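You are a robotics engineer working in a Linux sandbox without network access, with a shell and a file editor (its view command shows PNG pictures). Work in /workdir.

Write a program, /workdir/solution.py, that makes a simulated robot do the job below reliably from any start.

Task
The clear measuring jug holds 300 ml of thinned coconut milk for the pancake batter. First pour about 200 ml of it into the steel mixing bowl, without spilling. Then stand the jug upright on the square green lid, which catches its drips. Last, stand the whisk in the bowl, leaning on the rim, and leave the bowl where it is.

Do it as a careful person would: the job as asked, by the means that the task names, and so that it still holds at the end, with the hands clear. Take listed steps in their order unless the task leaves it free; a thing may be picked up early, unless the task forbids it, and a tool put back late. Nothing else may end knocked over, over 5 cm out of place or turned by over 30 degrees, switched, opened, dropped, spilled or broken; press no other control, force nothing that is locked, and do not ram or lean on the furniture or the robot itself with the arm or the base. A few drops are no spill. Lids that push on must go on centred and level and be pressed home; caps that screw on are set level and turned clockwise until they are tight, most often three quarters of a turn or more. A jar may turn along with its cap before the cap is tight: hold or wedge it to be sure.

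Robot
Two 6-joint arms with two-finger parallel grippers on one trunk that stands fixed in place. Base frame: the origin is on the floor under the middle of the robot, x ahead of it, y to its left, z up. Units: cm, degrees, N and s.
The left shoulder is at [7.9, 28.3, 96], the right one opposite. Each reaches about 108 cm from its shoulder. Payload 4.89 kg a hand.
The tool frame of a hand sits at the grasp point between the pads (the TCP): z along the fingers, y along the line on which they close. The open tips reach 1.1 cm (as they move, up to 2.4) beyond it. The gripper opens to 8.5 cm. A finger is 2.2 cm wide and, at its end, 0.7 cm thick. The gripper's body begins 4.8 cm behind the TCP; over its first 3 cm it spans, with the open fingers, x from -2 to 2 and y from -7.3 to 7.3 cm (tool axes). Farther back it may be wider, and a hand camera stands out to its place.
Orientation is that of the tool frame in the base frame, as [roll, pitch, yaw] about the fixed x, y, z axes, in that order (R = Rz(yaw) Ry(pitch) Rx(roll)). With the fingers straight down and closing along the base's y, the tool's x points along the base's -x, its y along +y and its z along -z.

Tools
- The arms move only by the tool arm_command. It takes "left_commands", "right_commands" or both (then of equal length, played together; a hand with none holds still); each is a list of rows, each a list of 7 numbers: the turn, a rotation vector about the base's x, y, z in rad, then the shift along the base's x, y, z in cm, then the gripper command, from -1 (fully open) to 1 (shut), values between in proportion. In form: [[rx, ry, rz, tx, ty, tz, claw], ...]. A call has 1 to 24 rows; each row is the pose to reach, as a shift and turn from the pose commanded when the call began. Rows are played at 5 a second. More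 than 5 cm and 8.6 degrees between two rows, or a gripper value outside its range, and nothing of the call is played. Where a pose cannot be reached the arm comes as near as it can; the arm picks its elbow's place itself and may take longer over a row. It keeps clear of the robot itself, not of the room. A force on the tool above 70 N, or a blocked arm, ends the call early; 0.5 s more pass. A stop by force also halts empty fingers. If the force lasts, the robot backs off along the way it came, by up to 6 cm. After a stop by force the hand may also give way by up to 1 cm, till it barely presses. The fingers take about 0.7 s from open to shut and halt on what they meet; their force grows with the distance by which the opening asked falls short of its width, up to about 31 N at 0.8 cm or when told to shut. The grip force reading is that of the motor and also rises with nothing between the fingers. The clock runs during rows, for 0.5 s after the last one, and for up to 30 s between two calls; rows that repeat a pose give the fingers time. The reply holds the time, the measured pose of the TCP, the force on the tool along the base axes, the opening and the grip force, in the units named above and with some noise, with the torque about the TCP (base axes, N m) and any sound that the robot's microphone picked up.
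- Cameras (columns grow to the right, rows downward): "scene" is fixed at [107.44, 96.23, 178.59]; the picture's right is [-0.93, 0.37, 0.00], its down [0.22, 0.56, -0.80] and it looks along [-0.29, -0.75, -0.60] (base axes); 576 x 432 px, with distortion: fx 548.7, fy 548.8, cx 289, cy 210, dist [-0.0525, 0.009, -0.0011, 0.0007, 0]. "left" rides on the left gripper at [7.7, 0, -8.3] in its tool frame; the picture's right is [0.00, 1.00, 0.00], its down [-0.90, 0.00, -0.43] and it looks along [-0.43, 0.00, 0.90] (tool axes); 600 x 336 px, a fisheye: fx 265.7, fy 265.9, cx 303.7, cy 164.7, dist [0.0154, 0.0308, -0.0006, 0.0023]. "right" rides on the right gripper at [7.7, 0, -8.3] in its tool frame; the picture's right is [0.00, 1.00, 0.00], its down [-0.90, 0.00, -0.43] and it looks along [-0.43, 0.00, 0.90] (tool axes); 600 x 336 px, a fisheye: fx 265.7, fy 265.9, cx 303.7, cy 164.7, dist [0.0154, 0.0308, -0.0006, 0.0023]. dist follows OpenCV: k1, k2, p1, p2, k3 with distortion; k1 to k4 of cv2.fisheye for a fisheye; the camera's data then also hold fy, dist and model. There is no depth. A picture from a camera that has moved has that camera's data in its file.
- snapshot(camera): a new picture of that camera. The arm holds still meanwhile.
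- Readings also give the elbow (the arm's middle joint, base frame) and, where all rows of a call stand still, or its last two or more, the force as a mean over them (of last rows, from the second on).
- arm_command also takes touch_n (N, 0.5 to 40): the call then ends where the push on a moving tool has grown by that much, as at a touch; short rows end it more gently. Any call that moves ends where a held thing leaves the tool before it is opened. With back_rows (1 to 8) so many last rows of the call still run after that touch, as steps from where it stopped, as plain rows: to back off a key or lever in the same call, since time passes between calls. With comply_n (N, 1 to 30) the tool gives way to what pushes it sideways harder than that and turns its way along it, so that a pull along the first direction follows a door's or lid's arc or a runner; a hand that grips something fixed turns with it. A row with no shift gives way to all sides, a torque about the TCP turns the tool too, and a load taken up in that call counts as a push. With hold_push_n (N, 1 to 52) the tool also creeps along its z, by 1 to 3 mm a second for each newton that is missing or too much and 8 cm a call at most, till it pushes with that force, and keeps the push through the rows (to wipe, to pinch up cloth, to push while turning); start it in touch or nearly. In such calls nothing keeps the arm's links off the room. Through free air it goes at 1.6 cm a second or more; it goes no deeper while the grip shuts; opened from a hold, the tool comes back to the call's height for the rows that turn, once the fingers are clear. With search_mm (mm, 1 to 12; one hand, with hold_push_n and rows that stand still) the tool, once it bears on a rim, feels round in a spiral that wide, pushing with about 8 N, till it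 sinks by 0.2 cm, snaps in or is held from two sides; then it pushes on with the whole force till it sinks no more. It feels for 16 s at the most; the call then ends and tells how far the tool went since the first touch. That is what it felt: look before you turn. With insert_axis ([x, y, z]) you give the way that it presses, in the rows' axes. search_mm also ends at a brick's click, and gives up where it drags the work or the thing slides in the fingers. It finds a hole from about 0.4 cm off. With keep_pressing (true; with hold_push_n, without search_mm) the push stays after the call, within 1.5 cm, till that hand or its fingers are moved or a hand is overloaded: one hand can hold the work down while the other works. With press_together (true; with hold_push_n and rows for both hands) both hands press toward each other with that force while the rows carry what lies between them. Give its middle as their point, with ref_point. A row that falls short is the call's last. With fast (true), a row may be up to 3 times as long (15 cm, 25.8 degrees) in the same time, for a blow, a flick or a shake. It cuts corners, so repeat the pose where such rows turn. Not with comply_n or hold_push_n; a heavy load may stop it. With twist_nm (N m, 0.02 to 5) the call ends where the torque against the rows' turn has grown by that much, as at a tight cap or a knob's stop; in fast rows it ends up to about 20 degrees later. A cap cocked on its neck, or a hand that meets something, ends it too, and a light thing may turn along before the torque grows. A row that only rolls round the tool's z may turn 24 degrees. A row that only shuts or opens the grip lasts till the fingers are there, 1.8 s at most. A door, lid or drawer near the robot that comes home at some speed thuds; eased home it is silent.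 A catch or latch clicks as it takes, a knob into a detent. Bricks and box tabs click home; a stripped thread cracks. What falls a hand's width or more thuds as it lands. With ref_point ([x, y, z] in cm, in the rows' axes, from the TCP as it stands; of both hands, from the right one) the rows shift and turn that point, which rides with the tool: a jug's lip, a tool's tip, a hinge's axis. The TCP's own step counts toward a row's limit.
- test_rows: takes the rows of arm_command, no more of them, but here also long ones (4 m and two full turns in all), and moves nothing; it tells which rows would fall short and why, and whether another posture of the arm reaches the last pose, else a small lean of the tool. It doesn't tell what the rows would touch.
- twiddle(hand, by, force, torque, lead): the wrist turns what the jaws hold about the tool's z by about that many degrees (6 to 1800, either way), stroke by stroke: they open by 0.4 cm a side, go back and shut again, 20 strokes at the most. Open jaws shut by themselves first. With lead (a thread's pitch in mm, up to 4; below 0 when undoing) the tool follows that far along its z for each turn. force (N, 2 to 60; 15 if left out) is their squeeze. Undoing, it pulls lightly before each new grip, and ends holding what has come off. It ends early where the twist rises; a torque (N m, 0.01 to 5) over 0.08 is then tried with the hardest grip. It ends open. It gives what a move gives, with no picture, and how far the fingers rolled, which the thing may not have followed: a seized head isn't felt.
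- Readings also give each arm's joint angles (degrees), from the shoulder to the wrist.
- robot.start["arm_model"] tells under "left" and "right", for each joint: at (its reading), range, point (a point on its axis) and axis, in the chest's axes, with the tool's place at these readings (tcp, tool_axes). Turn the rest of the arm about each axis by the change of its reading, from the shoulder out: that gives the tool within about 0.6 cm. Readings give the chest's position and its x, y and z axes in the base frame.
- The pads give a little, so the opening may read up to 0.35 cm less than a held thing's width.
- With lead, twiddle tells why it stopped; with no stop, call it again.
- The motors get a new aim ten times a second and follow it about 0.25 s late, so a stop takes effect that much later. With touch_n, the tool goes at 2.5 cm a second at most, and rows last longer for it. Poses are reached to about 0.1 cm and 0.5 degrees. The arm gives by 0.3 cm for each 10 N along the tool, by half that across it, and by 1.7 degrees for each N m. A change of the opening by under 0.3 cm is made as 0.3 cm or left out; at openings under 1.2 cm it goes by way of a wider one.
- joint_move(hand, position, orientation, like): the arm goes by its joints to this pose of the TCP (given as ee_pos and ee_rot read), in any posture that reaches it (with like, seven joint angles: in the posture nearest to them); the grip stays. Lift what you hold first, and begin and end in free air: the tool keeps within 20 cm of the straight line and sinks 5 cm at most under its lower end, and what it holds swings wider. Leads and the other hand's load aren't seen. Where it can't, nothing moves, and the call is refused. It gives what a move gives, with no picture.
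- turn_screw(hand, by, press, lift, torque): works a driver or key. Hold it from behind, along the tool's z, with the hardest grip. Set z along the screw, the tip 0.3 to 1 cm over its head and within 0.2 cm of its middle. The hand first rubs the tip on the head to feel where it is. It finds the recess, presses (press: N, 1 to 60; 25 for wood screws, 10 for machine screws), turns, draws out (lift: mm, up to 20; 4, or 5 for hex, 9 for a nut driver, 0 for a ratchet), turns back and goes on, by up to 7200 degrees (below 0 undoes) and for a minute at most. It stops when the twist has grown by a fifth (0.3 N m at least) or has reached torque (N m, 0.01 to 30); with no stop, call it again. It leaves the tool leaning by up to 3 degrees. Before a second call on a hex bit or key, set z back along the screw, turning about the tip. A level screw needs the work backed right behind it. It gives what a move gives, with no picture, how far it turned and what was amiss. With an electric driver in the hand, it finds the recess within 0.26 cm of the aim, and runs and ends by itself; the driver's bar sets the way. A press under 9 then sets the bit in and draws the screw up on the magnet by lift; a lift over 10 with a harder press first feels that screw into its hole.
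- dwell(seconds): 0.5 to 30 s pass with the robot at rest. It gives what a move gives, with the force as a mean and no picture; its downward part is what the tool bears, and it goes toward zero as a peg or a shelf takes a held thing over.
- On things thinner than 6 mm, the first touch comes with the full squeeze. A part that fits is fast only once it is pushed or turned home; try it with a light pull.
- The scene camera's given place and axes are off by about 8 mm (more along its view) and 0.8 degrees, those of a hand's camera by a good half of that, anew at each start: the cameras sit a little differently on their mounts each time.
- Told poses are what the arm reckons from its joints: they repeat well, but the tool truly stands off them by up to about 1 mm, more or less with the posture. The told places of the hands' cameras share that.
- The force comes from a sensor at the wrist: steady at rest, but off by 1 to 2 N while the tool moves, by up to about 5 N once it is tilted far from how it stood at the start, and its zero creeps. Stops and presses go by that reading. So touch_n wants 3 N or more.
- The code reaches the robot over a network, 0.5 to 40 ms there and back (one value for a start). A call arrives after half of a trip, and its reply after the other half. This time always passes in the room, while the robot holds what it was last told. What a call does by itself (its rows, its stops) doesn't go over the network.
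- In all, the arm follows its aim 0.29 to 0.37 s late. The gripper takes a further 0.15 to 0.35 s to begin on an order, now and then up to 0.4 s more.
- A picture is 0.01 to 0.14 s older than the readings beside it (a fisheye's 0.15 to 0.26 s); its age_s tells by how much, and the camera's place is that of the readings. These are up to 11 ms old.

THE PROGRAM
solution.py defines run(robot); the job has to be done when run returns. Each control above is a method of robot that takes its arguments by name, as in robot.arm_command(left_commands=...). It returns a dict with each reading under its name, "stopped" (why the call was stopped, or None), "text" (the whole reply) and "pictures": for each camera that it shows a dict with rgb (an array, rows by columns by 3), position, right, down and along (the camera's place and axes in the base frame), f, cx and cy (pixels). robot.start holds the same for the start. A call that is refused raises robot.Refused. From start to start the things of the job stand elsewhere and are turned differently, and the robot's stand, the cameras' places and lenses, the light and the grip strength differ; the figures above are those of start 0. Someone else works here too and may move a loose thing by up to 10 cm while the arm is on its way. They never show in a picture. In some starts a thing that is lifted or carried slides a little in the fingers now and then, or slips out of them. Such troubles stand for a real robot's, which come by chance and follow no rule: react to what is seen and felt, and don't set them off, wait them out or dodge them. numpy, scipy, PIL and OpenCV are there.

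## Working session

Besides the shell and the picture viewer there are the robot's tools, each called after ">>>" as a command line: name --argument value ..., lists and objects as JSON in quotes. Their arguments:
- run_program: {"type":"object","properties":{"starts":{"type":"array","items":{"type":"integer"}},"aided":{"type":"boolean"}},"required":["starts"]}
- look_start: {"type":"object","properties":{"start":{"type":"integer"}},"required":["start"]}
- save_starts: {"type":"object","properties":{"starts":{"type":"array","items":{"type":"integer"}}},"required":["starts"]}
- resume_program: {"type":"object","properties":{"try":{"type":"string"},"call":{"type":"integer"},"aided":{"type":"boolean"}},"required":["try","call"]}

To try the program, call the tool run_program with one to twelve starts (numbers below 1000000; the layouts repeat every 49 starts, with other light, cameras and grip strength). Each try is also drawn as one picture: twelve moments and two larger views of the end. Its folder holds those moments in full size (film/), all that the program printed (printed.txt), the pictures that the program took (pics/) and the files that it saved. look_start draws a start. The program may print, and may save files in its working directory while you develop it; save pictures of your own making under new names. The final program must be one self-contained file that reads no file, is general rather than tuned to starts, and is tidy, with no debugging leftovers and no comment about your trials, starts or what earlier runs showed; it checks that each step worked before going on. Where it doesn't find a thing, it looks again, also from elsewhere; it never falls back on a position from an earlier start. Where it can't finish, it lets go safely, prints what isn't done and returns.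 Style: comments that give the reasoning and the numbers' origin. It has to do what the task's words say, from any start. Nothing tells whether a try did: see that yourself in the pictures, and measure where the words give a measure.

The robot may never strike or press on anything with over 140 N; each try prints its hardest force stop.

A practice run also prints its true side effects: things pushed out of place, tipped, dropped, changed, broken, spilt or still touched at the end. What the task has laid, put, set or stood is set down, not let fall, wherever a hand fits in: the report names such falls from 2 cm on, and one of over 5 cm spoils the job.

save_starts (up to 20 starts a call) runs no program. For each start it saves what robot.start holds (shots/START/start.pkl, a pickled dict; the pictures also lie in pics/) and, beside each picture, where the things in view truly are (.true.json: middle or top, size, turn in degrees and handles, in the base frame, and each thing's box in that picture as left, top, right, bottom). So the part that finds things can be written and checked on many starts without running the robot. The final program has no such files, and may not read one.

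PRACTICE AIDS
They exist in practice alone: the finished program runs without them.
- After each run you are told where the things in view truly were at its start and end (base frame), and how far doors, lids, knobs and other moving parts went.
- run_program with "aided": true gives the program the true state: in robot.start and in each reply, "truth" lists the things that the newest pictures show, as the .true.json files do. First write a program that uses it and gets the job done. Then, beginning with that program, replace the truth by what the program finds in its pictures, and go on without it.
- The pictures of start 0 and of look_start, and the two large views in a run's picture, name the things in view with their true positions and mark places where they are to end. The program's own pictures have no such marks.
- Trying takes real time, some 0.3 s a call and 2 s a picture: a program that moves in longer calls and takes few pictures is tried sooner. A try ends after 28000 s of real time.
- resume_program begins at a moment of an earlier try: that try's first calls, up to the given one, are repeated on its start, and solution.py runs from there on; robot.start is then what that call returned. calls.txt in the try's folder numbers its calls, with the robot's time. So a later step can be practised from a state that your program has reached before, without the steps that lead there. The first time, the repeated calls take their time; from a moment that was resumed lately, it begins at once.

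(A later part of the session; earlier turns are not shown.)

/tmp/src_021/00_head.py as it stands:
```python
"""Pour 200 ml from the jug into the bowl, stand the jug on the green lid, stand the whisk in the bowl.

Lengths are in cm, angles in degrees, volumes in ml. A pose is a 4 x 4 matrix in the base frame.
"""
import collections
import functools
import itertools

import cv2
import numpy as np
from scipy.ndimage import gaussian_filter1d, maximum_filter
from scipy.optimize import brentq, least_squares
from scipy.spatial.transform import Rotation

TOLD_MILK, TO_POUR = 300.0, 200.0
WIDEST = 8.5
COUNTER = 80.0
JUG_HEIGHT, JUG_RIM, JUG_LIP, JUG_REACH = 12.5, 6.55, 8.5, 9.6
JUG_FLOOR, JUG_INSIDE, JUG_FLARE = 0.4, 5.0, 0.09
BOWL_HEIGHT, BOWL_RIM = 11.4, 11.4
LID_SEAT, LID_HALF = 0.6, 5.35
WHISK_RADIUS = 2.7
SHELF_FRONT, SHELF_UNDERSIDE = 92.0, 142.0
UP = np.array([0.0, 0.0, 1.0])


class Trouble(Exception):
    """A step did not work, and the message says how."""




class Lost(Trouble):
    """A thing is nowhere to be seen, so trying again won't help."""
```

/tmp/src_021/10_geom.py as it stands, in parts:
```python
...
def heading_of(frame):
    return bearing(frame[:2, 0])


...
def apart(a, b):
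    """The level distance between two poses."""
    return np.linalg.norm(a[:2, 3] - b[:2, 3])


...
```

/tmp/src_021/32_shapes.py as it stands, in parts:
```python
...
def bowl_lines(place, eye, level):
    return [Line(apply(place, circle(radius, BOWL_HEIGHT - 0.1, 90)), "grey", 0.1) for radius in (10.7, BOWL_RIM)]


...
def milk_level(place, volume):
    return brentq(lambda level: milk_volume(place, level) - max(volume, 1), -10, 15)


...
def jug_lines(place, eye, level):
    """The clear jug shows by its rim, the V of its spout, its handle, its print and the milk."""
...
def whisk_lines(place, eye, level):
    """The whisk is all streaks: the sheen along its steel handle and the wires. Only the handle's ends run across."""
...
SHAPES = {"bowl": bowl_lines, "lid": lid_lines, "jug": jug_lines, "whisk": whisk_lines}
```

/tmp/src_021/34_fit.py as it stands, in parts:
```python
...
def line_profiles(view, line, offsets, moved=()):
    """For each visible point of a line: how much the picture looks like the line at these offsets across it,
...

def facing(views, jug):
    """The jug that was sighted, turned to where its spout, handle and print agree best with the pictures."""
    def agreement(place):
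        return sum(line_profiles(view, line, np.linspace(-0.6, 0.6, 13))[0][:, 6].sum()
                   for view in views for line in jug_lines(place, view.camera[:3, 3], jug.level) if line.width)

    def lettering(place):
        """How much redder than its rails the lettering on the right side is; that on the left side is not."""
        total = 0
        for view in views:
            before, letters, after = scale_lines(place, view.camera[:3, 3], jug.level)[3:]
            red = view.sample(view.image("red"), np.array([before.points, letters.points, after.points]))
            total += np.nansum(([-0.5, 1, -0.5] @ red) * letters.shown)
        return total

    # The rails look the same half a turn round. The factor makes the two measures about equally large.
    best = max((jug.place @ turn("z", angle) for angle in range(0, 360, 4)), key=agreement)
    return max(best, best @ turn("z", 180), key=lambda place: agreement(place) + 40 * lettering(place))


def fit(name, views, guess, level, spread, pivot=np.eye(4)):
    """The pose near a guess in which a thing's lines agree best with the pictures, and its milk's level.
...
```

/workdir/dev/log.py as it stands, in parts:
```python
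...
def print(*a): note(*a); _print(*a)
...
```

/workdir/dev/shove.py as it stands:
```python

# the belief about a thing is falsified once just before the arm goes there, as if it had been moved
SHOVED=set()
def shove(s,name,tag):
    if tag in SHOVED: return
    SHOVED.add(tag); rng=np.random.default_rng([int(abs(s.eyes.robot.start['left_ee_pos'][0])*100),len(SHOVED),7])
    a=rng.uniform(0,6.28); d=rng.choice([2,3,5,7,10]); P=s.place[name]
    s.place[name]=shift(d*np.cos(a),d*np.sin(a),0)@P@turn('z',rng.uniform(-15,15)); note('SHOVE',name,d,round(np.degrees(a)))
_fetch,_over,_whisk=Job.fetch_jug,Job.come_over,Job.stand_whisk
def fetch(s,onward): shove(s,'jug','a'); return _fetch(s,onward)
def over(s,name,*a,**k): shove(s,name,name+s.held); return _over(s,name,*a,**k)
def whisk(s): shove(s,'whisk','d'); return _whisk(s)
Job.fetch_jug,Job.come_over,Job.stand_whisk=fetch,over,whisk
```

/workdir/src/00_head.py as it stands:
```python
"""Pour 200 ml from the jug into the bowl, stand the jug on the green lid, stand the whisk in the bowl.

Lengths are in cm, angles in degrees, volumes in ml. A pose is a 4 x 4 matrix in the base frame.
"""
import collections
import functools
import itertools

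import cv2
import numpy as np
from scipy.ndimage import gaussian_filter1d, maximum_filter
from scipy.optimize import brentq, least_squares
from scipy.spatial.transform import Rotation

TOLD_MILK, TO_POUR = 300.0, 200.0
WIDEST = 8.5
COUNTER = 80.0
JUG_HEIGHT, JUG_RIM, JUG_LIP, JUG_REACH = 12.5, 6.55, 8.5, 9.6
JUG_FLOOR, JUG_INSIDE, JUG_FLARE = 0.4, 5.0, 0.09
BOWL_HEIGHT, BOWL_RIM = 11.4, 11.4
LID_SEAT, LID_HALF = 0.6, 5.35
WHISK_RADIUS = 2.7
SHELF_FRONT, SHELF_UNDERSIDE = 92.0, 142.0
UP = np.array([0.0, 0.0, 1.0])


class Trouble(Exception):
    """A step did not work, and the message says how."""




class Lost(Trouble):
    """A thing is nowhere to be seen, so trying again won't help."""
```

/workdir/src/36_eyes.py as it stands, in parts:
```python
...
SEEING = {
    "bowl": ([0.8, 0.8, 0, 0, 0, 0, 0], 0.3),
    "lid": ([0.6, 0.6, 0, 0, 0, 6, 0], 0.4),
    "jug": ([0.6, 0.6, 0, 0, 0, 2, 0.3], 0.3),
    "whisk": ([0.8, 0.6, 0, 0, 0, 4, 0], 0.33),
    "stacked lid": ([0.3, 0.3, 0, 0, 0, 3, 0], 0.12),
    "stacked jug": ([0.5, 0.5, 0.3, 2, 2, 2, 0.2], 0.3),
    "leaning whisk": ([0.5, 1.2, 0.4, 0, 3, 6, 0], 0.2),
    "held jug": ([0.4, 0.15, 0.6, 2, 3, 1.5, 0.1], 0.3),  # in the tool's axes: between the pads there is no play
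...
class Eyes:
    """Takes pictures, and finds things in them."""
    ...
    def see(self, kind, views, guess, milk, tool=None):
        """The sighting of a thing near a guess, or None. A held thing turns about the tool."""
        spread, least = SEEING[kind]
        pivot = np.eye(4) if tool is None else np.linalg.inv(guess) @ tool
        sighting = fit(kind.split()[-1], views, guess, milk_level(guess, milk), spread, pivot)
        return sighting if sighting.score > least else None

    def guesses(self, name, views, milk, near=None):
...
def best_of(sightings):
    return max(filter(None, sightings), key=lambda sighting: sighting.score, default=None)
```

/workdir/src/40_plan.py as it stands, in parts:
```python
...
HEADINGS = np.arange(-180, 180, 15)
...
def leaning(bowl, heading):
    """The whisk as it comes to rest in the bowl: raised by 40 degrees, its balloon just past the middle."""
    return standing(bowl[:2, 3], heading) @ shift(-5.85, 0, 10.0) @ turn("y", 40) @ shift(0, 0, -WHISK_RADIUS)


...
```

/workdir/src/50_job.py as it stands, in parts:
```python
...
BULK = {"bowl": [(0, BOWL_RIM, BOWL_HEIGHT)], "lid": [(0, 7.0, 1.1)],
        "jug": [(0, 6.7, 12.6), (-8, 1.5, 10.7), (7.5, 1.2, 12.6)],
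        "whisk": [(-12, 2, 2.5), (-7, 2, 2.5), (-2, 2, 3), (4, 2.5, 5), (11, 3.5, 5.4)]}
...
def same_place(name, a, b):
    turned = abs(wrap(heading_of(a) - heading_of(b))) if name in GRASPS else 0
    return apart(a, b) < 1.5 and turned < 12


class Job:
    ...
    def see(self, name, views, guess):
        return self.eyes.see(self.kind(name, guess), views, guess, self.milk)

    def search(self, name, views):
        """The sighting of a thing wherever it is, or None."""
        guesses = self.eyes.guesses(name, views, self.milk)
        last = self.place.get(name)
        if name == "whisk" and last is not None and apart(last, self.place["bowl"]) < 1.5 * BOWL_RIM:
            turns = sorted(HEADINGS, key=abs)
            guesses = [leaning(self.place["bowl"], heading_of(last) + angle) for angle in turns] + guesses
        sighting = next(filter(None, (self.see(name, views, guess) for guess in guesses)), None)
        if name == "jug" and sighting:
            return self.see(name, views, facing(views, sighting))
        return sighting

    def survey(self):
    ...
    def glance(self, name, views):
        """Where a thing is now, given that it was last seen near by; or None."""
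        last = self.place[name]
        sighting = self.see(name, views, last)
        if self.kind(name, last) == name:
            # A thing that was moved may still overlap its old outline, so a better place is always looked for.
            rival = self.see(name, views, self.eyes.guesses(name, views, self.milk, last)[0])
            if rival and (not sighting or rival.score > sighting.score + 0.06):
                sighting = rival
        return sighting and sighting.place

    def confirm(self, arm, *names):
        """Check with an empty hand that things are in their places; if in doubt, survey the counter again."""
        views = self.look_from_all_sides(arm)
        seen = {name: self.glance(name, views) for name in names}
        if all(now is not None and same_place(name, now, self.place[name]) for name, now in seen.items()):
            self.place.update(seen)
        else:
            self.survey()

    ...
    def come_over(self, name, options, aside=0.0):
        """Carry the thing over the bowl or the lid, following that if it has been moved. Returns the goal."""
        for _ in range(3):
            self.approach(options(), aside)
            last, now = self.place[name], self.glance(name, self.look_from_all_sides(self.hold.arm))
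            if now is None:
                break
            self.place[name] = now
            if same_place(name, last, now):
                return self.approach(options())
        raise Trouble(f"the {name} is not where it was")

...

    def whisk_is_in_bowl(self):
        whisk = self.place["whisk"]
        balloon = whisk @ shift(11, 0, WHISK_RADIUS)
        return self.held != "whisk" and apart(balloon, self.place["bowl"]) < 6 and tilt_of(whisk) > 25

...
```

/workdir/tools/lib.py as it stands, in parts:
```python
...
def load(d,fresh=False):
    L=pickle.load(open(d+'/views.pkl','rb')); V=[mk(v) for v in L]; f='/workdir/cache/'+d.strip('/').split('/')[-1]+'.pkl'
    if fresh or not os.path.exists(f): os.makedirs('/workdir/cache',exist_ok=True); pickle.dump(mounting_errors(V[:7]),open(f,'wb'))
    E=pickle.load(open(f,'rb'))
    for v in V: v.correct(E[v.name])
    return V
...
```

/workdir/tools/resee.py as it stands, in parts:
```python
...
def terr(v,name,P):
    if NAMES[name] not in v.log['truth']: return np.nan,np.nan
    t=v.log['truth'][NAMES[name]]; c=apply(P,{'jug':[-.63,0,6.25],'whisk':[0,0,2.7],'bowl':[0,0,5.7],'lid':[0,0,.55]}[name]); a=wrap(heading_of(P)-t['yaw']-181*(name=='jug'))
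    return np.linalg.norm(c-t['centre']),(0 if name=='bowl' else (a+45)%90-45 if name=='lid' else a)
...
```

View /workdir/v/a.jpg

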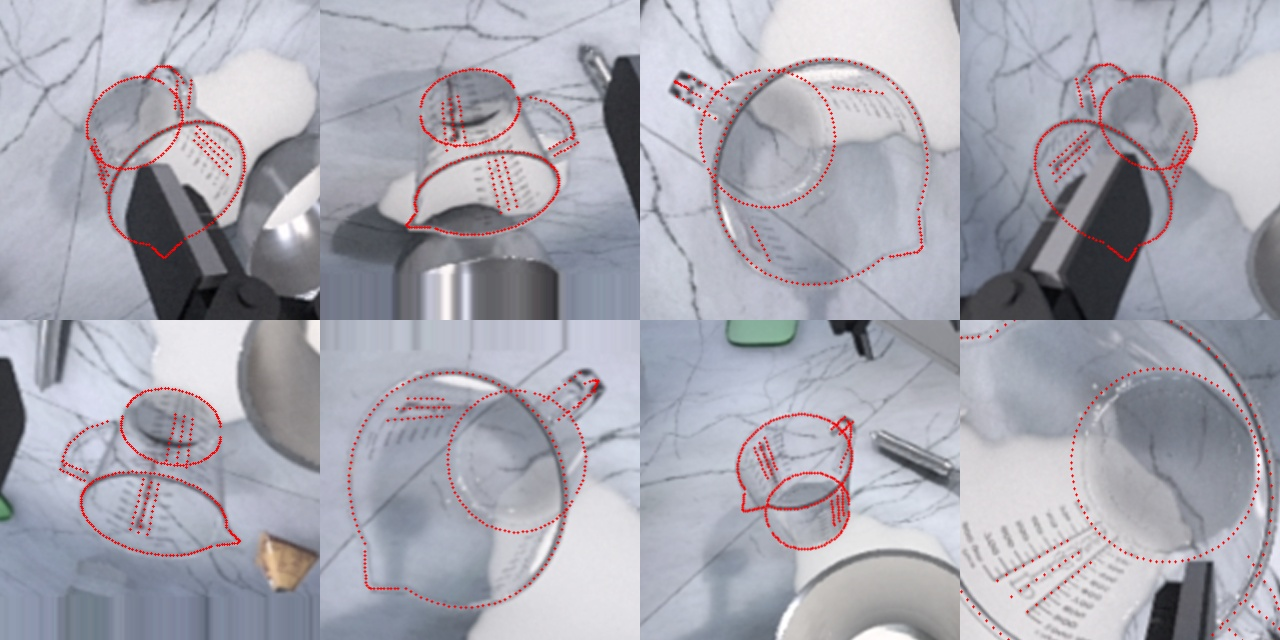

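```bash
cd /workdir && cat > /tmp/a.py <<'EOF'
__name__='x'
exec(open('/workdir/tools/resee.py').read())
exec(open('/workdir/src/40_plan.py').read())
import gc
for d in sys.argv[1:]:
    if not os.path.exists(d+'/sees.pkl'): continue
    V=None; gc.collect(); V=load(d); S=pickle.load(open(d+'/sees.pkl','rb'))
    done=0
    for s in S[1:]:
        if s['kind']=='bowl' and len(s['views'])==7 and s['views'][0]>0 and done<2:
            done+=1
            views=[V[i] for i in s['views']]; bowl=s['fit'][0]
            F=[fit('whisk',views,leaning(bowl,h),0,SEEING['leaning whisk'][0]) for h in HEADINGS]
            t=views[-1].log['truth']['whisk']
            print(d,s['views'][0],t['centre'],t['tilt'],np.sort([f.score for f in F])[::-1][:6],flush=True)
EOF
(OMP_NUM_THREADS=1 python3 /tmp/a.py runs/020* runs/021* & OMP_NUM_THREADS=1 python3 /tmp/a.py runs/026_start5[26] runs/026_start6* runs/026_start78 runs/026_start82 runs/026_start74; wait)
```

```text
runs/020_start43 36 [63.9, 26.5, 82.7] 0 [0.14 0.13 0.12 0.12 0.1  0.1 ]
runs/026_start52 10 [61.5, 17.6, 82.7] 0 [0.11 0.1  0.1  0.09 0.08 0.07]
runs/021_start50 28 [58.8, 8.1, 82.7] 0 [0.17 0.16 0.15 0.14 0.09 0.09]
runs/026_start52 21 [61.5, 17.6, 82.7] 0 [0.14 0.11 0.1  0.09 0.08 0.08]
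runs/021_start55 47 [86.9, 47.1, 90.1] 37 [0.43 0.38 0.37 0.26 0.16 0.1 ]
runs/026_start56 10 [58.9, 12.2, 82.7] 0 [0.11 0.09 0.08 0.08 0.07 0.07]
runs/021_start62 35 [60.2, 10.5, 82.7] 0 [0.09 0.08 0.08 0.07 0.05 0.05]
runs/026_start56 45 [58.9, 12.2, 82.7] 0 [0.12 0.12 0.08 0.06 0.06 0.06]
runs/021_start76 35 [67.9, 7.5, 82.7] 0 [0.11 0.11 0.11 0.1  0.09 0.09]
runs/026_start63 10 [80.1, 12.2, 82.7] 0 [0.11 0.1  0.08 0.07 0.06 0.06]
runs/021_start84 35 [72.4, 21.3, 82.7] 0 [0.11 0.09 0.09 0.08 0.07 0.07]
runs/026_start63 52 [80.1, 12.2, 82.7] 0 [0.1  0.09 0.08 0.08 0.08 0.08]
runs/021_start97 12 [53.6, 19.4, 82.7] 0 [0.13 0.12 0.1  0.09 0.08 0.07]
runs/026_start69 10 [62.6, 18.3, 82.7] 0 [0.11 0.11 0.1  0.1  0.09 0.09]
runs/026_start69 44 [62.6, 18.3, 82.7] 0 [0.14 0.13 0.12 0.12 0.11 0.1 ]
runs/026_start78 10 [66.5, 20.6, 82.7] 0 [0.13 0.13 0.12 0.11 0.1  0.1 ]
runs/026_start78 44 [66.5, 20.6, 82.7] 0 [0.14 0.13 0.13 0.12 0.11 0.1 ]
runs/026_start82 10 [61.9, -7.4, 82.7] 0 [0.09 0.08 0.08 0.07 0.07 0.06]
runs/026_start82 44 [61.9, -7.4, 82.7] 0 [0.1  0.08 0.08 0.07 0.06 0.06]
runs/026_start74 10 [59.6, -1.1, 82.7] 0 [0.11 0.08 0.08 0.07 0.05 0.04]
runs/026_start74 44 [59.6, -1.1, 82.7] 0 [0.08 0.07 0.07 0.07 0.04 0.04]
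```

```bash
cd /workdir && python3 - <<'EOF'
import re
def sub(f,a,b):
    s=open(f).read(); assert s.count(a)==1,(f,a,s.count(a)); open(f,'w').write(s.replace(a,b))
sub('src/34_fit.py','''def facing(views, jug):
    """The jug that was sighted, turned to where its spout, handle and print agree best with the pictures."""
    def agreement(place):
        return sum(line_profiles(view, line, np.linspace(-0.6, 0.6, 13))[0][:, 6].sum()
                   for view in views for line in jug_lines(place, view.camera[:3, 3], jug.level) if line.width)
''','''def agreement(view, line):
    """How much the picture looks like the line, at each of its visible points."""
    return line_profiles(view, line, np.linspace(-0.6, 0.6, 13))[0][:, 6]


def runs_on(views, whisk):
    """Whether the streaks run on where the whisk's handle should end: then they are some straight edge.

    A clear line that is crossed squarely counts about -1, the end of a real handle about 0.
    """
    ends = [agreement(view, whisk_lines(whisk.place, view.camera[:3, 3], 0)[-1]) for view in views]
    return sum(end.sum() for end in ends) < -0.6 * sum(map(len, ends))


def facing(views, jug):
    """The jug that was sighted, turned to where its spout, handle and print agree best with the pictures."""
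    def outlines(place):
        return sum(agreement(view, line).sum()
                   for view in views for line in jug_lines(place, view.camera[:3, 3], jug.level) if line.width)
''')
sub('src/34_fit.py','range(0, 360, 4)), key=agreement)','range(0, 360, 4)), key=outlines)')
sub('src/34_fit.py','key=lambda place: agreement(place) + 40','key=lambda place: outlines(place) + 40')
sub('src/36_eyes.py','"lid": ([0.6, 0.6, 0, 0, 0, 6, 0], 0.4)','"lid": ([0.6, 0.6, 0, 0, 0, 6, 0], 0.55)')
sub('src/36_eyes.py','0, 3, 6, 0], 0.2)','0, 3, 6, 0], 0.22)')
sub('src/36_eyes.py','''        return sighting if sighting.score > least else None
''','''        if sighting.score < least or kind == "whisk" and runs_on(views, sighting):
            return None
        return sighting
''')
sub('src/50_job.py','''        """The sighting of a thing wherever it is, or None."""
        guesses = self.eyes.guesses(name, views, self.milk)
        last = self.place.get(name)
        if name == "whisk" and last is not None and apart(last, self.place["bowl"]) < 1.5 * BOWL_RIM:
            turns = sorted(HEADINGS, key=abs)
            guesses = [leaning(self.place["bowl"], heading_of(last) + angle) for angle in turns] + guesses
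        sighting = next(filter(None, (self.see(name, views, guess) for guess in guesses)), None)
        if name == "jug" and sighting:
''','''        """The sighting of a thing wherever it is, or None. Its last place comes first, as other things look alike."""
        sighting = self.glance(name, views) if name in self.place else None
        if name == "whisk" and self.whisk_was_at_bowl():
            guesses = [leaning(self.place["bowl"], heading) for heading in HEADINGS]
            sighting = best_of([sighting] + [self.see(name, views, guess) for guess in guesses])
        if not sighting:
            guesses = self.eyes.guesses(name, views, self.milk)
            sighting = next(filter(None, (self.see(name, views, guess) for guess in guesses)), None)
        if name == "jug" and sighting:
''')
sub('src/50_job.py','''        """Where a thing is now, given that it was last seen near by; or None."""''','''        """The sighting of a thing at or near its last place, or None."""''')
sub('src/50_job.py','''        return sighting and sighting.place
''','''        return sighting
''')
sub('src/50_job.py','''        if all(now is not None and same_place(name, now, self.place[name]) for name, now in seen.items()):
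            self.place.update(seen)
''','''        if all(now and same_place(name, now.place, self.place[name]) for name, now in seen.items()):
            self.place.update({name: now.place for name, now in seen.items()})
''')
sub('src/50_job.py','''            if now is None:
                break
            self.place[name] = now
            if same_place(name, last, now):
''','''            if not now:
                break
            self.place[name] = now.place
            if same_place(name, last, now.place):
''')
sub('src/50_job.py','''    def whisk_is_in_bowl(self):
''','''    def whisk_was_at_bowl(self):
        """Whether it was last known so near that it may have come to lean in the bowl."""
        return len(self.place) == len(BULK) and apart(self.place["whisk"], self.place["bowl"]) < 1.5 * BOWL_RIM

    def whisk_is_in_bowl(self):
''')
EOF
cat > /tmp/a.py <<'EOF'
__name__='x'
exec(open('/workdir/tools/resee.py').read())
import gc
E=Eyes(None)
for d in sys.argv[1:]:
    if not os.path.exists(d+'/sees.pkl'): continue
    V=None; gc.collect(); V=load(d)[:7]; out=''
    for n in ('bowl','lid','jug','whisk'):
        out+=' |'+n
        for g in E.guesses(n,V,300):
            s=E.see(n,V,g,300); f=fit(n,V,g,milk_level(g,300),SEEING[n][0]); e,a=terr(V[-1],n,f.place)
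            out+=f" {f.score:.2f}{'T' if e<2.5 and abs(a)<15 else 't' if e<2.5 else ''}{'' if s else '-'}{'!!(%.0f,%.0f)'%tuple(f.place[:2,3]) if s and e>2.5 else ''}"
    print(d[5:],out,flush=True)
EOF
(OMP_NUM_THREADS=1 python3 /tmp/a.py $(sed -n '1~2p' /tmp/all) & OMP_NUM_THREADS=1 python3 /tmp/a.py $(sed -n '2~2p' /tmp/all); wait)
```

```text
020_start34  |bowl 0.76T 0.60!!(82,-60) 0.15- |lid 1.17T 0.41- -0.00- |jug 0.60T 0.51t 0.54t |whisk 0.52T 0.31t- 0.21-
020_start43  |bowl 0.69T 0.42!!(90,-60) 0.23- |lid 1.12T -0.00- 0.00- |jug 0.55T 0.45t 0.44t |whisk 0.49T 0.25- 0.22-
021_start50  |bowl 0.76T 0.56!!(85,-64) 0.21- |lid 1.13T -0.00- 0.01- |jug 0.55T 0.47t 0.49t |whisk 0.49T 0.30t- 0.64-
021_start55  |bowl 0.83T 0.48!!(86,-56) 0.47!!(86,-57) |lid 1.04T 0.01- 0.05- |jug 0.58T 0.52t 0.51t |whisk 0.47T 0.26t- 0.21-
021_start61  |bowl 0.87T 0.52!!(86,-60) 0.14- |lid 1.10T -0.00- -0.00- |jug 0.55T 0.49t 0.48t |whisk 0.50T 0.31- 0.28t-
021_start62  |bowl 0.72T 0.41!!(86,-56) 0.39!!(86,-57) |lid 1.11T -0.00- -0.00- |jug 0.52T 0.43t 0.44t |whisk 0.47T 0.27t- 0.27-
021_start66  |bowl 0.71T 0.57!!(82,-60) 0.11- |lid 1.08T 0.24- 0.00- |jug 0.56T 0.49t 0.46t |whisk 0.49T 0.72- 0.27t-
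021_start71  |bowl 0.75T 0.51!!(90,-56) 0.52!!(98,-59) |lid 1.11T -0.00- 0.03- |jug 0.54T 0.46t 0.45t |whisk 0.51T 0.25t- 0.26t-
021_start80  |bowl 0.71T 0.60!!(93,-61) 0.52!!(86,-61) |lid 1.09T 0.00- 0.00- |jug 0.51T 0.51t 0.47t |whisk 0.46T 0.27t- 0.29-
021_start76  |bowl 0.73T 0.41!!(90,-60) 0.12- |lid 1.08T 0.00- 0.04- |jug 0.45T 0.41t 0.42t |whisk 0.45T 0.24t- 0.63-
021_start87  |bowl 0.74T 0.49!!(100,-59) 0.42!!(90,-56) |lid 1.10T 0.00- 0.00- |jug 0.58T 0.50t 0.51t |whisk 0.44T 0.24t- 0.27-
021_start84  |bowl 0.72T 0.42!!(98,-59) 0.36!!(93,-58) |lid 1.10T -0.00- -0.00- |jug 0.52T 0.47t 0.45t |whisk 0.39T 0.19t- 0.18-
021_start97  |bowl 0.79T 0.47!!(83,-57) 0.17- |lid 0.94T 0.25- 0.00- |jug 0.58T 0.50t 0.50t |whisk 0.52T 0.29t- 0.24-
021_start90  |bowl 0.86T 0.56!!(95,-63) 0.39!!(90,-62) |lid 1.00T 0.00- -0.00- |jug 0.56T 0.45t 0.51t |whisk 0.50T 0.32t- 0.24-
024_start55  |bowl 0.81T 0.47!!(86,-56) 0.47!!(86,-57) |lid 1.05T 0.01- 0.05- |jug 0.58T 0.51t 0.53t |whisk 0.46T 0.27- 0.21-
023_start90  |bowl 0.87T 0.56!!(95,-63) 0.46!!(86,-61) |lid 1.00T 0.00- -0.00- |jug 0.57T 0.51t 0.45t |whisk 0.48T 0.29t- 0.24-
024_start59  |bowl 0.81T 0.59!!(86,-60) 0.18- |lid 1.11T -0.00- -0.00- |jug 0.56T 0.48t 0.48t |whisk 0.51T 0.31t- 0.22-
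024_start57  |bowl 0.76T 0.51!!(86,-61) 0.31!!(114,26) |lid 1.11T -0.00- -0.00- |jug 0.56T 0.50t 0.47t |whisk 0.39T 0.25- 0.22-
024_start68  |bowl 0.73T 0.43!!(86,-60) 0.12- |lid 1.06T -0.00- 0.01- |jug 0.51T 0.46t 0.43t |whisk 0.51T 0.28t- 0.66-
024_start64  |bowl 0.80T 0.52!!(86,-57) 0.50!!(93,-57) |lid 1.06T 0.00- -0.00- |jug 0.54T 0.50t 0.46t |whisk 0.43T 0.27t- 0.22-
024_start73  |bowl 0.80T 0.56!!(82,-60) 0.29- |lid 1.11T 0.40- -0.00- |jug 0.55T 0.48t 0.43t |whisk 0.46T 0.24- 0.23-
024_start71  |bowl 0.73T 0.51!!(90,-56) 0.51!!(98,-59) |lid 1.11T -0.00- -0.00- |jug 0.54T 0.46t 0.45t |whisk 0.50T 0.26t- 0.25t-
026_start52  |bowl 0.75T 0.55!!(86,-61) 0.24- |lid 1.15T 0.00- 0.00- |jug 0.56T 0.50t 0.50t |whisk 0.49T 0.33t- 0.66-
024_start97  |bowl 0.79T 0.47!!(83,-57) 0.17- |lid 0.94T 0.26- 0.00- |jug 0.57T 0.49t 0.50t |whisk 0.52T 0.29t- 0.28-
026_start56  |bowl 0.77T 0.44!!(86,-56) 0.36!!(86,-57) |lid 1.05T -0.00- -0.00- |jug 0.46T 0.42t 0.42t |whisk 0.49T 0.28t- 0.23t-
026_start58  |bowl 0.84T 0.46!!(88,-62) 0.33!!(83,-62) |lid 0.95T 0.41- 0.44- |jug 0.57T 0.50t 0.49t |whisk 0.54T 0.29t- 0.29t-
026_start69  |bowl 0.87T 0.57!!(85,-60) 0.20- |lid 1.08T -0.00- -0.00- |jug 0.56T 0.50t 0.48t |whisk 0.55T 0.30- 0.27t-
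026_start63  |bowl 0.85T 0.13- 0.12- |lid 1.06T 0.03- -0.00- |jug 0.56T 0.49t 0.50t |whisk 0.43T 0.20- 0.24t-
026_start74  |bowl 0.82T 0.49!!(82,-60) 0.44!!(87,-64) |lid 1.13T 0.44- 0.47- |jug 0.57T 0.53t 0.50t |whisk 0.48T 0.28t- 0.71-
026_start78  |bowl 0.84T 0.37!!(97,62) 0.43!!(90,-56) |lid 1.12T 0.00- 0.01- |jug 0.58T 0.50t 0.51t |whisk 0.50T 0.26t- 0.33-
026_start82  |bowl 0.65T 0.41!!(85,-60) 0.17- |lid 1.09T 0.00- -0.00- |jug 0.53T 0.45t 0.45t |whisk 0.49T 0.69- 0.21-
```

```bash
cd /workdir && cat > /tmp/a.py <<'EOF'
__name__='x'
exec(open('/workdir/tools/resee.py').read())
import gc
E=Eyes(None)
for d in sys.argv[1:]:
    if not os.path.exists(d+'/sees.pkl'): continue
    V=None; gc.collect(); V=load(d)[:7]
    n='bowl'
    for g in E.guesses(n,V,300):
        s=E.see(n,V,g,300)
        if not s: continue
        e,a=terr(V[-1],n,s.place)
        M=[np.concatenate([agreement(v,l) for l in bowl_lines(s.place,0,0)]) for v in V]
        print(d[5:],'T' if e<2 else ' ',f'{s.score:.2f}',s.place[:2,3].round(),'cover',np.array([len(m)/180 for m in M]),'sum',np.array([m.sum()/180 for m in M]),f'{sum(m.sum() for m in M)/180:.2f}',flush=True)
EOF
(OMP_NUM_THREADS=1 python3 /tmp/a.py $(sed -n '1~4p' /tmp/all) & OMP_NUM_THREADS=1 python3 /tmp/a.py $(sed -n '2~4p' /tmp/all); wait)
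```

```text
020_start43 T 0.69 [105.  33.] cover [0.32 0.   0.   0.38 0.84 0.54 1.  ] sum [0.23 0.   0.   0.28 0.52 0.35 0.75] 2.12
020_start34 T 0.76 [75. 20.] cover [1.   0.28 0.07 1.   0.93 1.   1.  ] sum [0.74 0.2  0.03 0.58 0.72 0.73 1.  ] 3.99
020_start43   0.42 [ 90. -60.] cover [0.47 0.28 0.85 0.67 0.   0.   1.  ] sum [0.01 0.02 0.5  0.82 0.   0.   0.02] 1.38
020_start34   0.60 [ 82. -60.] cover [0.81 0.26 0.77 0.48 0.   0.   0.16] sum [ 0.15  0.02  0.73  0.61  0.    0.   -0.02] 1.49
021_start62 T 0.72 [85.  9.] cover [0.52 0.8  0.58 0.75 1.   0.9  1.  ] sum [0.38 0.59 0.37 0.39 0.67 0.6  0.98] 3.98
021_start61 T 0.87 [84. 41.] cover [0.86 0.   0.   0.63 0.84 0.93 1.  ] sum [0.67 0.   0.   0.48 0.61 0.76 1.18] 3.69
021_start62   0.41 [ 86. -56.] cover [0.47 0.39 1.   0.61 0.   0.   1.  ] sum [ 0.02 -0.    0.77  0.65  0.    0.   -0.01] 1.43
021_start61   0.52 [ 86. -60.] cover [0.46 0.26 1.   0.58 0.   0.   0.46] sum [ 0.02  0.03  0.68  0.74  0.    0.   -0.02] 1.45
021_start62   0.39 [ 86. -57.] cover [0.49 0.38 1.   0.59 0.   0.   1.  ] sum [ 0.02 -0.    0.79  0.54  0.    0.   -0.  ] 1.35
021_start80 T 0.71 [91. 31.] cover [0.68 0.   0.   0.68 0.84 0.76 1.  ] sum [0.49 0.   0.   0.38 0.59 0.46 0.88] 2.81
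021_start76 T 0.73 [100.  25.] cover [0.31 0.   0.17 1.   0.62 0.49 1.  ] sum [0.24 0.   0.1  0.52 0.35 0.28 1.14] 2.63
021_start80   0.60 [ 93. -61.] cover [0.41 0.29 0.65 0.61 0.   0.   1.  ] sum [0.06 0.   0.21 0.05 0.   0.   1.45] 1.77
021_start76   0.41 [ 90. -60.] cover [0.46 0.33 0.77 0.64 0.   0.   1.  ] sum [0.02 0.01 0.46 0.8  0.   0.   0.02] 1.30
021_start80   0.52 [ 86. -61.] cover [0.53 0.28 0.84 0.58 0.   0.   1.  ] sum [0.04 0.03 0.52 0.73 0.   0.   0.37] 1.68
021_start97 T 0.79 [88. 35.] cover [0.8  0.   0.   0.55 0.88 1.   1.  ] sum [0.56 0.   0.   0.46 0.63 0.73 0.96] 3.34
021_start97   0.47 [ 83. -57.] cover [0.55 0.38 0.91 0.62 0.   0.   1.  ] sum [ 0.02 -0.01  0.78  0.63  0.    0.    0.21] 1.64
021_start90 T 0.86 [88. 45.] cover [1.   0.   0.   0.61 0.77 1.   1.  ] sum [0.87 0.   0.   0.57 0.54 0.83 0.94] 3.74
021_start90   0.56 [ 95. -63.] cover [0.39 0.23 0.59 0.55 0.   0.   1.  ] sum [0.03 0.03 0.03 0.01 0.   0.   1.45] 1.54
021_start90   0.39 [ 90. -62.] cover [0.48 0.24 0.72 0.53 0.   0.   1.  ] sum [ 0.14 -0.    0.59  0.06  0.    0.    0.38] 1.17
024_start59 T 0.81 [78. 27.] cover [1.   0.17 0.   0.86 1.   0.98 1.  ] sum [0.75 0.1  0.   0.66 0.83 0.77 0.95] 4.06
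024_start59   0.59 [ 86. -60.] cover [0.46 0.28 1.   0.55 0.   0.   0.  ] sum [0.06 0.01 0.6  0.69 0.   0.   0.  ] 1.36
024_start57 T 0.76 [96. 42.] cover [0.77 0.   0.   0.33 1.   1.   1.  ] sum [0.55 0.   0.   0.34 0.73 0.72 0.79] 3.13
024_start57   0.51 [ 86. -61.] cover [0.56 0.29 1.   0.55 0.   0.   0.42] sum [ 0.03  0.01  0.73  0.68  0.    0.   -0.02] 1.44
024_start57   0.31 [114.  26.] cover [0.   0.   0.   0.42 0.55 0.31 1.  ] sum [0.   0.   0.   0.19 0.   0.03 0.5 ] 0.72
024_start73 T 0.80 [93. 40.] cover [0.71 0.   0.   0.5  1.   1.   1.  ] sum [0.51 0.   0.   0.42 0.73 0.65 1.05] 3.35
024_start71 T 0.73 [96. 35.] cover [0.57 0.   0.   0.53 0.78 0.83 1.  ] sum [0.38 0.   0.   0.34 0.48 0.48 1.02] 2.70
024_start73   0.56 [ 82. -60.] cover [0.64 0.26 0.81 0.54 0.   0.   0.08] sum [ 0.08  0.02  0.54  0.68  0.    0.   -0.01] 1.31
024_start71   0.51 [ 90. -56.] cover [0.38 0.4  1.   0.86 0.   0.   1.  ] sum [ 0.   -0.01  0.76  0.94  0.    0.    0.15] 1.85
024_start71   0.51 [ 98. -59.] cover [0.18 0.37 0.67 0.81 0.   0.   1.  ] sum [-0.    0.06  0.03 -0.03  0.    0.    1.5 ] 1.56
026_start58 T 0.84 [89. 37.] cover [0.84 0.   0.   0.57 0.89 1.   1.  ] sum [0.7  0.   0.   0.44 0.68 0.72 1.07] 3.60
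026_start56 T 0.77 [91. 39.] cover [0.8  0.   0.   0.56 0.96 1.   1.  ] sum [0.6  0.   0.   0.4  0.66 0.65 0.99] 3.31
026_start58   0.46 [ 88. -62.] cover [0.57 0.24 0.7  0.61 0.   0.   1.  ] sum [ 0.25 -0.04 -0.04 -0.09  0.    0.    1.35] 1.42
026_start56   0.44 [ 86. -56.] cover [0.46 0.43 1.   0.66 0.   0.   0.23] sum [ 0.01 -0.01  0.51  0.71  0.    0.   -0.  ] 1.23
026_start58   0.33 [ 83. -62.] cover [0.8  0.19 0.6  0.51 0.   0.   1.  ] sum [ 0.59 -0.02  0.09 -0.03  0.    0.    0.4 ] 1.03
026_start56   0.36 [ 86. -57.] cover [0.48 0.39 1.   0.62 0.   0.   0.18] sum [ 0.01  0.01  0.53  0.4   0.    0.   -0.01] 0.96
026_start78 T 0.84 [90. 41.] cover [0.82 0.   0.   0.42 1.   1.   1.  ] sum [0.67 0.   0.   0.35 0.77 0.77 1.01] 3.58
026_start78   0.37 [97. 62.] cover [0.71 0.   0.   0.2  0.3  0.64 1.  ] sum [0.14 0.   0.   0.02 0.04 0.2  0.65] 1.06
026_start74 T 0.82 [84. 31.] cover [0.96 0.29 0.   0.73 0.9  1.   1.  ] sum [0.73 0.27 0.   0.53 0.72 0.71 1.04] 3.99
026_start78   0.43 [ 90. -56.] cover [0.29 0.4  1.   0.77 0.   0.   0.  ] sum [-0.02 -0.01  0.26  0.81  0.    0.    0.  ] 1.05
026_start74   0.49 [ 82. -60.] cover [0.64 0.23 0.89 0.53 0.   0.   1.  ] sum [0.05 0.02 0.73 0.62 0.   0.   0.19] 1.61
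026_start74   0.44 [ 87. -64.] cover [0.55 0.17 0.71 0.52 0.   0.   1.  ] sum [ 0.14 -0.03  0.08 -0.04  0.    0.    1.16] 1.30
```

```bash
cd /workdir && cat > /tmp/a.py <<'EOF'
__name__='x'
exec(open('/workdir/tools/resee.py').read())
import gc,statistics
E=Eyes(None)
for d in sys.argv[1:]:
    if not os.path.exists(d+'/sees.pkl'): continue
    V=None; gc.collect(); V=load(d)[:7]; out=''
    for n in ('bowl','lid','jug','whisk'):
        out+=' |'+n
        for g in E.guesses(n,V,300):
            f=fit(n,V,g,milk_level(g,300),SEEING[n][0]); e,a=terr(V[-1],n,f.place)
            if f.score<.3: continue
            M=[np.concatenate([agreement(v,l) for l in SHAPES[n](f.place,v.camera[:3,3],f.level)]) for v in V]
            m=statistics.median_low([m.mean() for m in M if len(m)>20])
            out+=f" {f.score:.2f}/{m/f.score:.2f}{'T' if e<2.5 and abs(a)<15 else 't' if e<2.5 else '!'}"
    print(d[5:],out,flush=True)
EOF
(OMP_NUM_THREADS=1 python3 /tmp/a.py $(sed -n '1~2p' /tmp/all) & OMP_NUM_THREADS=1 python3 /tmp/a.py $(sed -n '2~2p' /tmp/all); wait)
```

```text
020_start34  |bowl 0.76/0.97T 0.60/0.31! |lid 1.17/0.98T 0.41/1.03! |jug 0.60/1.02T 0.51/1.02t 0.54/1.06t |whisk 0.52/0.96T 0.31/0.87t
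020_start43  |bowl 0.69/1.02T 0.42/0.18! |lid 1.12/1.00T |jug 0.55/1.13T 0.45/1.12t 0.44/1.15t |whisk 0.49/1.05T
021_start50  |bowl 0.76/0.95T 0.56/0.15! |lid 1.13/1.00T |jug 0.55/1.03T 0.47/0.96t 0.49/0.96t |whisk 0.49/0.84T 0.30/1.04t 0.64/1.09!
021_start55  |bowl 0.83/0.91T 0.48/0.31! 0.47/0.36! |lid 1.04/1.06T |jug 0.58/0.93T 0.52/0.94t 0.51/0.98t |whisk 0.47/0.88T
021_start61  |bowl 0.87/0.90T 0.52/0.20! |lid 1.10/0.96T |jug 0.55/0.98T 0.49/1.05t 0.48/1.01t |whisk 0.50/1.04T 0.31/1.01!
021_start62  |bowl 0.72/0.93T 0.41/0.10! 0.39/0.12! |lid 1.11/0.97T |jug 0.52/1.06T 0.43/1.02t 0.44/1.01t |whisk 0.47/0.99T
021_start66  |bowl 0.71/0.96T 0.57/0.15! |lid 1.08/0.99T |jug 0.56/1.02T 0.49/1.03t 0.46/1.01t |whisk 0.49/0.97T 0.72/0.93!
021_start71  |bowl 0.75/0.94T 0.51/0.29! 0.52/0.10! |lid 1.11/0.97T |jug 0.54/0.98T 0.46/1.01t 0.45/0.94t |whisk 0.51/1.04T
021_start80  |bowl 0.71/0.99T 0.60/0.23! 0.52/0.70! |lid 1.09/0.99T |jug 0.51/1.07T 0.51/1.03t 0.47/0.95t |whisk 0.46/1.03T
021_start76  |bowl 0.73/0.77T 0.41/0.08! |lid 1.08/0.98T |jug 0.45/1.09T 0.41/1.17t 0.42/0.99t |whisk 0.45/1.06T 0.63/1.08!
021_start87  |bowl 0.74/0.87T 0.49/-0.03! 0.42/0.14! |lid 1.10/1.03T |jug 0.58/0.99T 0.50/0.95t 0.51/0.99t |whisk 0.44/0.98T
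021_start84  |bowl 0.72/0.92T 0.42/0.12! 0.36/1.04! |lid 1.10/0.96T |jug 0.52/1.08T 0.47/1.09t 0.45/0.97t |whisk 0.39/0.92T
021_start97  |bowl 0.79/0.93T 0.47/0.45! |lid 0.94/1.05T |jug 0.58/0.96T 0.50/0.95t 0.50/0.99t |whisk 0.52/1.04T
021_start90  |bowl 0.86/1.02T 0.56/0.12! 0.39/0.75! |lid 1.00/1.16T |jug 0.56/1.01T 0.45/1.04t 0.51/1.01t |whisk 0.50/1.01T 0.32/1.04t
024_start55  |bowl 0.81/0.89T 0.47/0.32! 0.47/0.36! |lid 1.05/1.06T |jug 0.58/0.95T 0.51/0.96t 0.53/0.95t |whisk 0.46/0.86T
023_start90  |bowl 0.87/1.00T 0.56/0.21! 0.46/0.33! |lid 1.00/1.16T |jug 0.57/1.02T 0.51/1.03t 0.45/1.03t |whisk 0.48/0.98T
024_start59  |bowl 0.81/0.95T 0.59/0.21! |lid 1.11/1.00T |jug 0.56/1.00T 0.48/0.97t 0.48/1.02t |whisk 0.51/0.96T 0.31/0.92t
024_start57  |bowl 0.76/0.96T 0.51/0.11! 0.31/0.31! |lid 1.11/1.01T |jug 0.56/1.05T 0.50/1.01t 0.47/1.00t |whisk 0.39/0.90T
024_start68  |bowl 0.73/0.91T 0.43/0.26! |lid 1.06/1.02T |jug 0.51/1.01T 0.46/1.01t 0.43/0.99t |whisk 0.51/1.00T 0.66/0.98!
024_start64  |bowl 0.80/0.98T 0.52/0.61! 0.50/0.21! |lid 1.06/1.00T |jug 0.54/0.99T 0.50/0.97t 0.46/1.03t |whisk 0.43/0.88T
024_start73  |bowl 0.80/0.91T 0.56/0.23! |lid 1.11/0.98T 0.40/1.10! |jug 0.55/0.98T 0.48/1.02t 0.43/0.97t |whisk 0.46/0.99T
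024_start71  |bowl 0.73/0.88T 0.51/0.30! 0.51/0.09! |lid 1.11/0.97T |jug 0.54/1.00T 0.46/1.01t 0.45/0.93t |whisk 0.50/1.08T
026_start52  |bowl 0.75/0.95T 0.55/0.14! |lid 1.15/1.01T |jug 0.56/1.01T 0.50/1.00t 0.50/0.96t |whisk 0.49/0.97T 0.33/1.10t 0.66/1.05!
024_start97  |bowl 0.79/0.93T 0.47/0.45! |lid 0.94/1.06T |jug 0.57/0.96T 0.49/0.97t 0.50/0.99t |whisk 0.52/1.02T
026_start56  |bowl 0.77/0.93T 0.44/0.06! 0.36/0.10! |lid 1.05/1.00T |jug 0.46/0.94T 0.42/1.04t 0.42/0.94t |whisk 0.49/0.97T
026_start58  |bowl 0.84/0.92T 0.46/-0.12! 0.33/0.46! |lid 0.95/1.20T 0.41/0.85! 0.44/1.01! |jug 0.57/0.95T 0.50/0.99t 0.49/1.04t |whisk 0.54/0.98T
026_start69  |bowl 0.87/0.93T 0.57/0.13! |lid 1.08/1.00T |jug 0.56/0.98T 0.50/0.97t 0.48/0.96t |whisk 0.55/1.00T 0.30/0.97!
026_start63  |bowl 0.85/0.99T |lid 1.06/1.03T |jug 0.56/1.08T 0.49/1.05t 0.50/1.02t |whisk 0.43/1.01T
026_start78  |bowl 0.84/0.97T 0.37/0.53! 0.43/-0.03! |lid 1.12/0.99T |jug 0.58/1.01T 0.50/0.93t 0.51/0.98t |whisk 0.50/0.96T 0.33/1.08!
026_start74  |bowl 0.82/0.93T 0.49/0.39! 0.44/0.24! |lid 1.13/1.02T 0.44/0.86! 0.47/1.10! |jug 0.57/1.01T 0.53/0.96t 0.50/0.97t |whisk 0.48/0.89T 0.71/0.97!
026_start82  |bowl 0.65/0.96T 0.41/0.23! |lid 1.09/1.03T |jug 0.53/0.99T 0.45/1.01t 0.45/0.99t |whisk 0.49/0.96T 0.69/0.92!
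```

```bash
cd /workdir && python3 - <<'EOF'
def sub(f,a,b):
    s=open(f).read(); assert s.count(a)==1,(f,a,s.count(a)); open(f,'w').write(s.replace(a,b))
sub('src/34_fit.py','''def facing(views, jug):''','''def shows_in_most(name, views, sighting):
    """Whether most of the views that have the place in sight agree. A plate, say, lies lower than the
    bowl's rim, and so passes for that from one or two spots only."""
    marks = [np.concatenate([agreement(view, line) for line in
                             SHAPES[name](sighting.place, view.camera[:3, 3], sighting.level)]) for view in views]
    votes = [mark.mean() > 0.6 * sighting.score for mark in marks if len(mark) > 20]
    return sum(votes) > len(votes) / 2


def facing(views, jug):''')
sub('src/50_job.py','''            guesses = self.eyes.guesses(name, views, self.milk)
            sighting = next(filter(None, (self.see(name, views, guess) for guess in guesses)), None)
''','''            tries = (self.see(name, views, guess) for guess in self.eyes.guesses(name, views, self.milk))
            sighting = next((seen for seen in tries if seen and shows_in_most(name, views, seen)), None)
''')
sub('src/36_eyes.py','"bowl": ([0.8, 0.8, 0, 0, 0, 0, 0], 0.3)','"bowl": ([0.8, 0.8, 0, 0, 0, 0, 0], 0.33)')
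EOF
cat tools/fake.py | head -70; cat src/*.py dev/log.py dev/shove.py > solution.py
```

```text
"""dry run of the job with a fake robot: kinematics and logic only"""
import sys,json,pickle,time,traceback
src=''.join(open(f'/workdir/src/{f}').read() for f in ('00_head.py','10_geom.py','20_arm.py','30_view.py','32_shapes.py','34_fit.py','36_eyes.py','40_plan.py','50_job.py')); exec(src)
NAMES={'jug':'measuring jug','bowl':'steel mixing bowl','lid':'green tub lid','whisk':'whisk'}
class Robot:
    def __init__(s,st):
        s.start=pickle.load(open(f'/workdir/shots/{st}/start.pkl','rb')); s.r=dict(s.start); s.t=0; s.calls=0; s.minroom=99; s.minx=999
    def arm_command(s,left_commands=None,right_commands=None,**kw):
        side='left' if left_commands else 'right'; rows=np.array(left_commands or right_commands); s.t+=len(rows)*.2+.5; s.calls+=1
        d=np.diff(np.r_[np.zeros((1,7)),rows],axis=0); assert np.linalg.norm(d[:,3:6],axis=1).max()<=5 and np.linalg.norm(d[:,:3],axis=1).max()<=.15
        arm=[a for a in job.arms if a.side==side][0]
        T=[pose(arm.aim[:3,3]+r[3:6],Rotation.from_rotvec(r[:3]).as_matrix()@arm.aim[:3,:3]) for r in rows]
        s.minroom=min(s.minroom,float(arm.model.room_along([arm.aim]+T)))
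        if job.held: s.minx=min([s.minx]+[(t@np.linalg.inv(job.hold.grip))[0,3] for t in T])
        s.r=dict(s.r); s.r[side+'_gripper_width']=max((1-rows[-1][6])*4.25,2. if job.stage=='whisk' else .5); s.r['text']=''; s.r['stopped']=None; return s.r
    def dwell(s,seconds): s.t+=seconds; s.calls+=1; return s.r
Robot.Refused=KeyError; facing=lambda v,s:s.place
class Eyes:
    def __init__(s,robot): s.errors=1
    def view(s,*a): return None
    def see(s,kind,views,guess,milk,tool=None):
        if tool is not None: milk=job.milk
        return Sighting(guess,milk_level(guess,milk),1.)
    def guesses(s,name,views,milk,near=None): return [job.place.get(name,TRUE[name])]
rng=np.random.default_rng(int(sys.argv[1]) if len(sys.argv)>1 else 0); noise=float(sys.argv[2]) if len(sys.argv)>2 else 0
def jog(c):
    a=rng.uniform(0,6.28); return np.array(c[:2])+noise*np.array([np.cos(a),np.sin(a)])
_take=Job.take; _lower=Job.lower
def take(s,name,t):
    global o; s.stage=name; o+=f' | {name} {t.hold.arm.side[0].upper()} {t.room[0]:.1f} q6 {t.roll[0]:.0f}'; return _take(s,name,t)
def lower(s,goal,*a):
    global o; o+=f' ->q6 {s.hold.arm.joints[5]:.0f} {apart(goal,s.place[s.held]):.0f}cm {wrap(heading_of(goal)-heading_of(s.place[s.held])):.0f}'; return _lower(s,goal,*a)
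Job.take=take; Job.lower=lower
for st in ([int(x) for x in sys.argv[3:]] or range(49)):
    th={}
    for c in ('scene','left','right'):
        for t in json.load(open(f'/workdir/shots/{st}/pics/000_{c}.true.json'))['things']: th.setdefault(t['name'],t)
    TRUE={k:standing(jog(th[v]['centre']),th[v]['yaw']+rng.uniform(-3,3)*noise) for k,v in NAMES.items()}; TRUE['jug']=TRUE['jug']@turn('z',181.5)@shift(.63,0,0)
    if apart(TRUE['jug'],TRUE['bowl'])<21 or apart(TRUE['jug'],TRUE['lid'])<16 or min(np.linalg.norm(apply(TRUE['whisk'],[x,0,0])[:2]-TRUE[k][:2,3])-r for x in (-14,-7,0,7,14) for k,r in (('bowl',13),('lid',8),('jug',9)))<0: continue
    robot=Robot(st); job=Job(robot); job.stage=''; o=''; t0=time.time()
    try:
        job.survey(); job.pour(); job.stand_jug(); job.stand_whisk(); job.withdraw(); assert not job.undone(),job.undone()
    except Trouble as e: o+=' !!! '+str(e)+' '+str([f.name for f in traceback.extract_tb(e.__traceback__)][1:])
    print(f'{st:2d} {robot.t:.0f}s {robot.calls} room {robot.minroom:.1f} edge {robot.minx-min(t[0,3] for t in TRUE.values()):.0f} cpu {time.time()-t0:.1f}'+o)
```

```bash
cd /workdir && python3 - <<'EOF'
s=open('src/00_head.py').read()
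head=s[:s.index('TOLD_MILK, TO_POUR')]
head=head.replace('''Lengths are in cm''','''The hands' cameras first survey the counter, whose marble pattern also tells how each camera sits on its
mount. Things are found by fitting their outlines to several pictures at once. The jug is held by its wall and
tipped about its lip in portions, and what is left in it is measured after each. Every step is checked by
sight or feel; after trouble the things are put back, found anew, and the job goes on from where it stands.

Lengths are in cm''')
open('src/00_head.py','w').write(head+'''TOLD_MILK, TO_POUR = 300.0, 200.0  # from the task's words
WIDEST = 8.5  # the gripper's full opening

# The kitchen and the utensils, as measured on them. A thing's frame has its origin in the middle of its foot,
# and its x toward the jug's spout or the whisk's balloon.
COUNTER = 80.0  # the height of the worktop
SHELF_FRONT, SHELF_UNDERSIDE = 92.0, 142.0  # the nearest that the wall shelf comes, and its height
JUG_HEIGHT, JUG_RIM, JUG_LIP, JUG_REACH = 12.5, 6.55, 8.5, 9.6  # the radii are to the rim, spout and handle
JUG_FLOOR, JUG_INSIDE, JUG_FLARE = 0.4, 5.0, 0.09  # inside: the floor's height and radius, and the wall's slope
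BOWL_HEIGHT, BOWL_RIM = 11.4, 11.4
LID_SEAT, LID_HALF = 0.6, 5.35  # how high the jug stands on the lid, and half the lid's width
WHISK_RADIUS = 2.7  # that of the balloon
UP = np.array([0.0, 0.0, 1.0])


class Trouble(Exception):
    """A step did not work, and the message says how."""


class Lost(Trouble):
    """A thing is nowhere to be seen, so trying again won't help."""


''')
EOF
sed -i 's/^facing=lambda v,s:s.place//; s/facing=lambda v,s:s.place$/facing=lambda v,s:s.place; shows_in_most=lambda *a:True/' tools/fake.py; grep -n "Refused=KeyError" tools/fake.py; cat src/*.py > /tmp/s.py; python3 -m pyflakes /tmp/s.py 2>&1 | head; awk 'length>120{print FILENAME": "FNR": "length}' src/*.py; python3 tools/fake.py 0 0 0 5 9 25 33 | cut -c1-200; cat src/*.py dev/log.py dev/shove.py > solution.py
```

```text
17:Robot.Refused=KeyError; facing=lambda v,s:s.place; shows_in_most=lambda *a:True
python3.13: No module named pyflakes
src/20_arm.py: 103: 121
src/32_shapes.py: 24: 124
src/32_shapes.py: 37: 129
src/32_shapes.py: 68: 121
 0 180s 111 room 2.6 edge -10 cpu 2.5 | jug R 5.6 q6 -155 ->q6 -127 5cm -26 | jug L 3.9 q6 155 ->q6 148 26cm -15 | whisk L 4.3 q6 105 ->q6 3 44cm -93
 5 157s 93 room 1.2 edge -15 cpu 1.3 | jug L 2.5 q6 -131 ->q6 -161 32cm -46 | whisk L 3.7 q6 -108 ->q6 -83 29cm 57
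 9 140s 87 room 1.6 edge -0 cpu 1.7 | jug L 2.7 q6 -127 ->q6 -152 40cm -50 | whisk L 4.5 q6 -47 ->q6 -47 43cm 27
25 134s 86 room 1.8 edge -1 cpu 1.8 | jug L 5.5 q6 82 ->q6 112 24cm 9 | whisk L 5.1 q6 124 ->q6 121 44cm 14
33 137s 86 room 3.3 edge -2 cpu 1.8 | jug L 7.6 q6 118 ->q6 153 36cm 8 | whisk L 3.7 q6 -47 ->q6 -48 29cm 26
```

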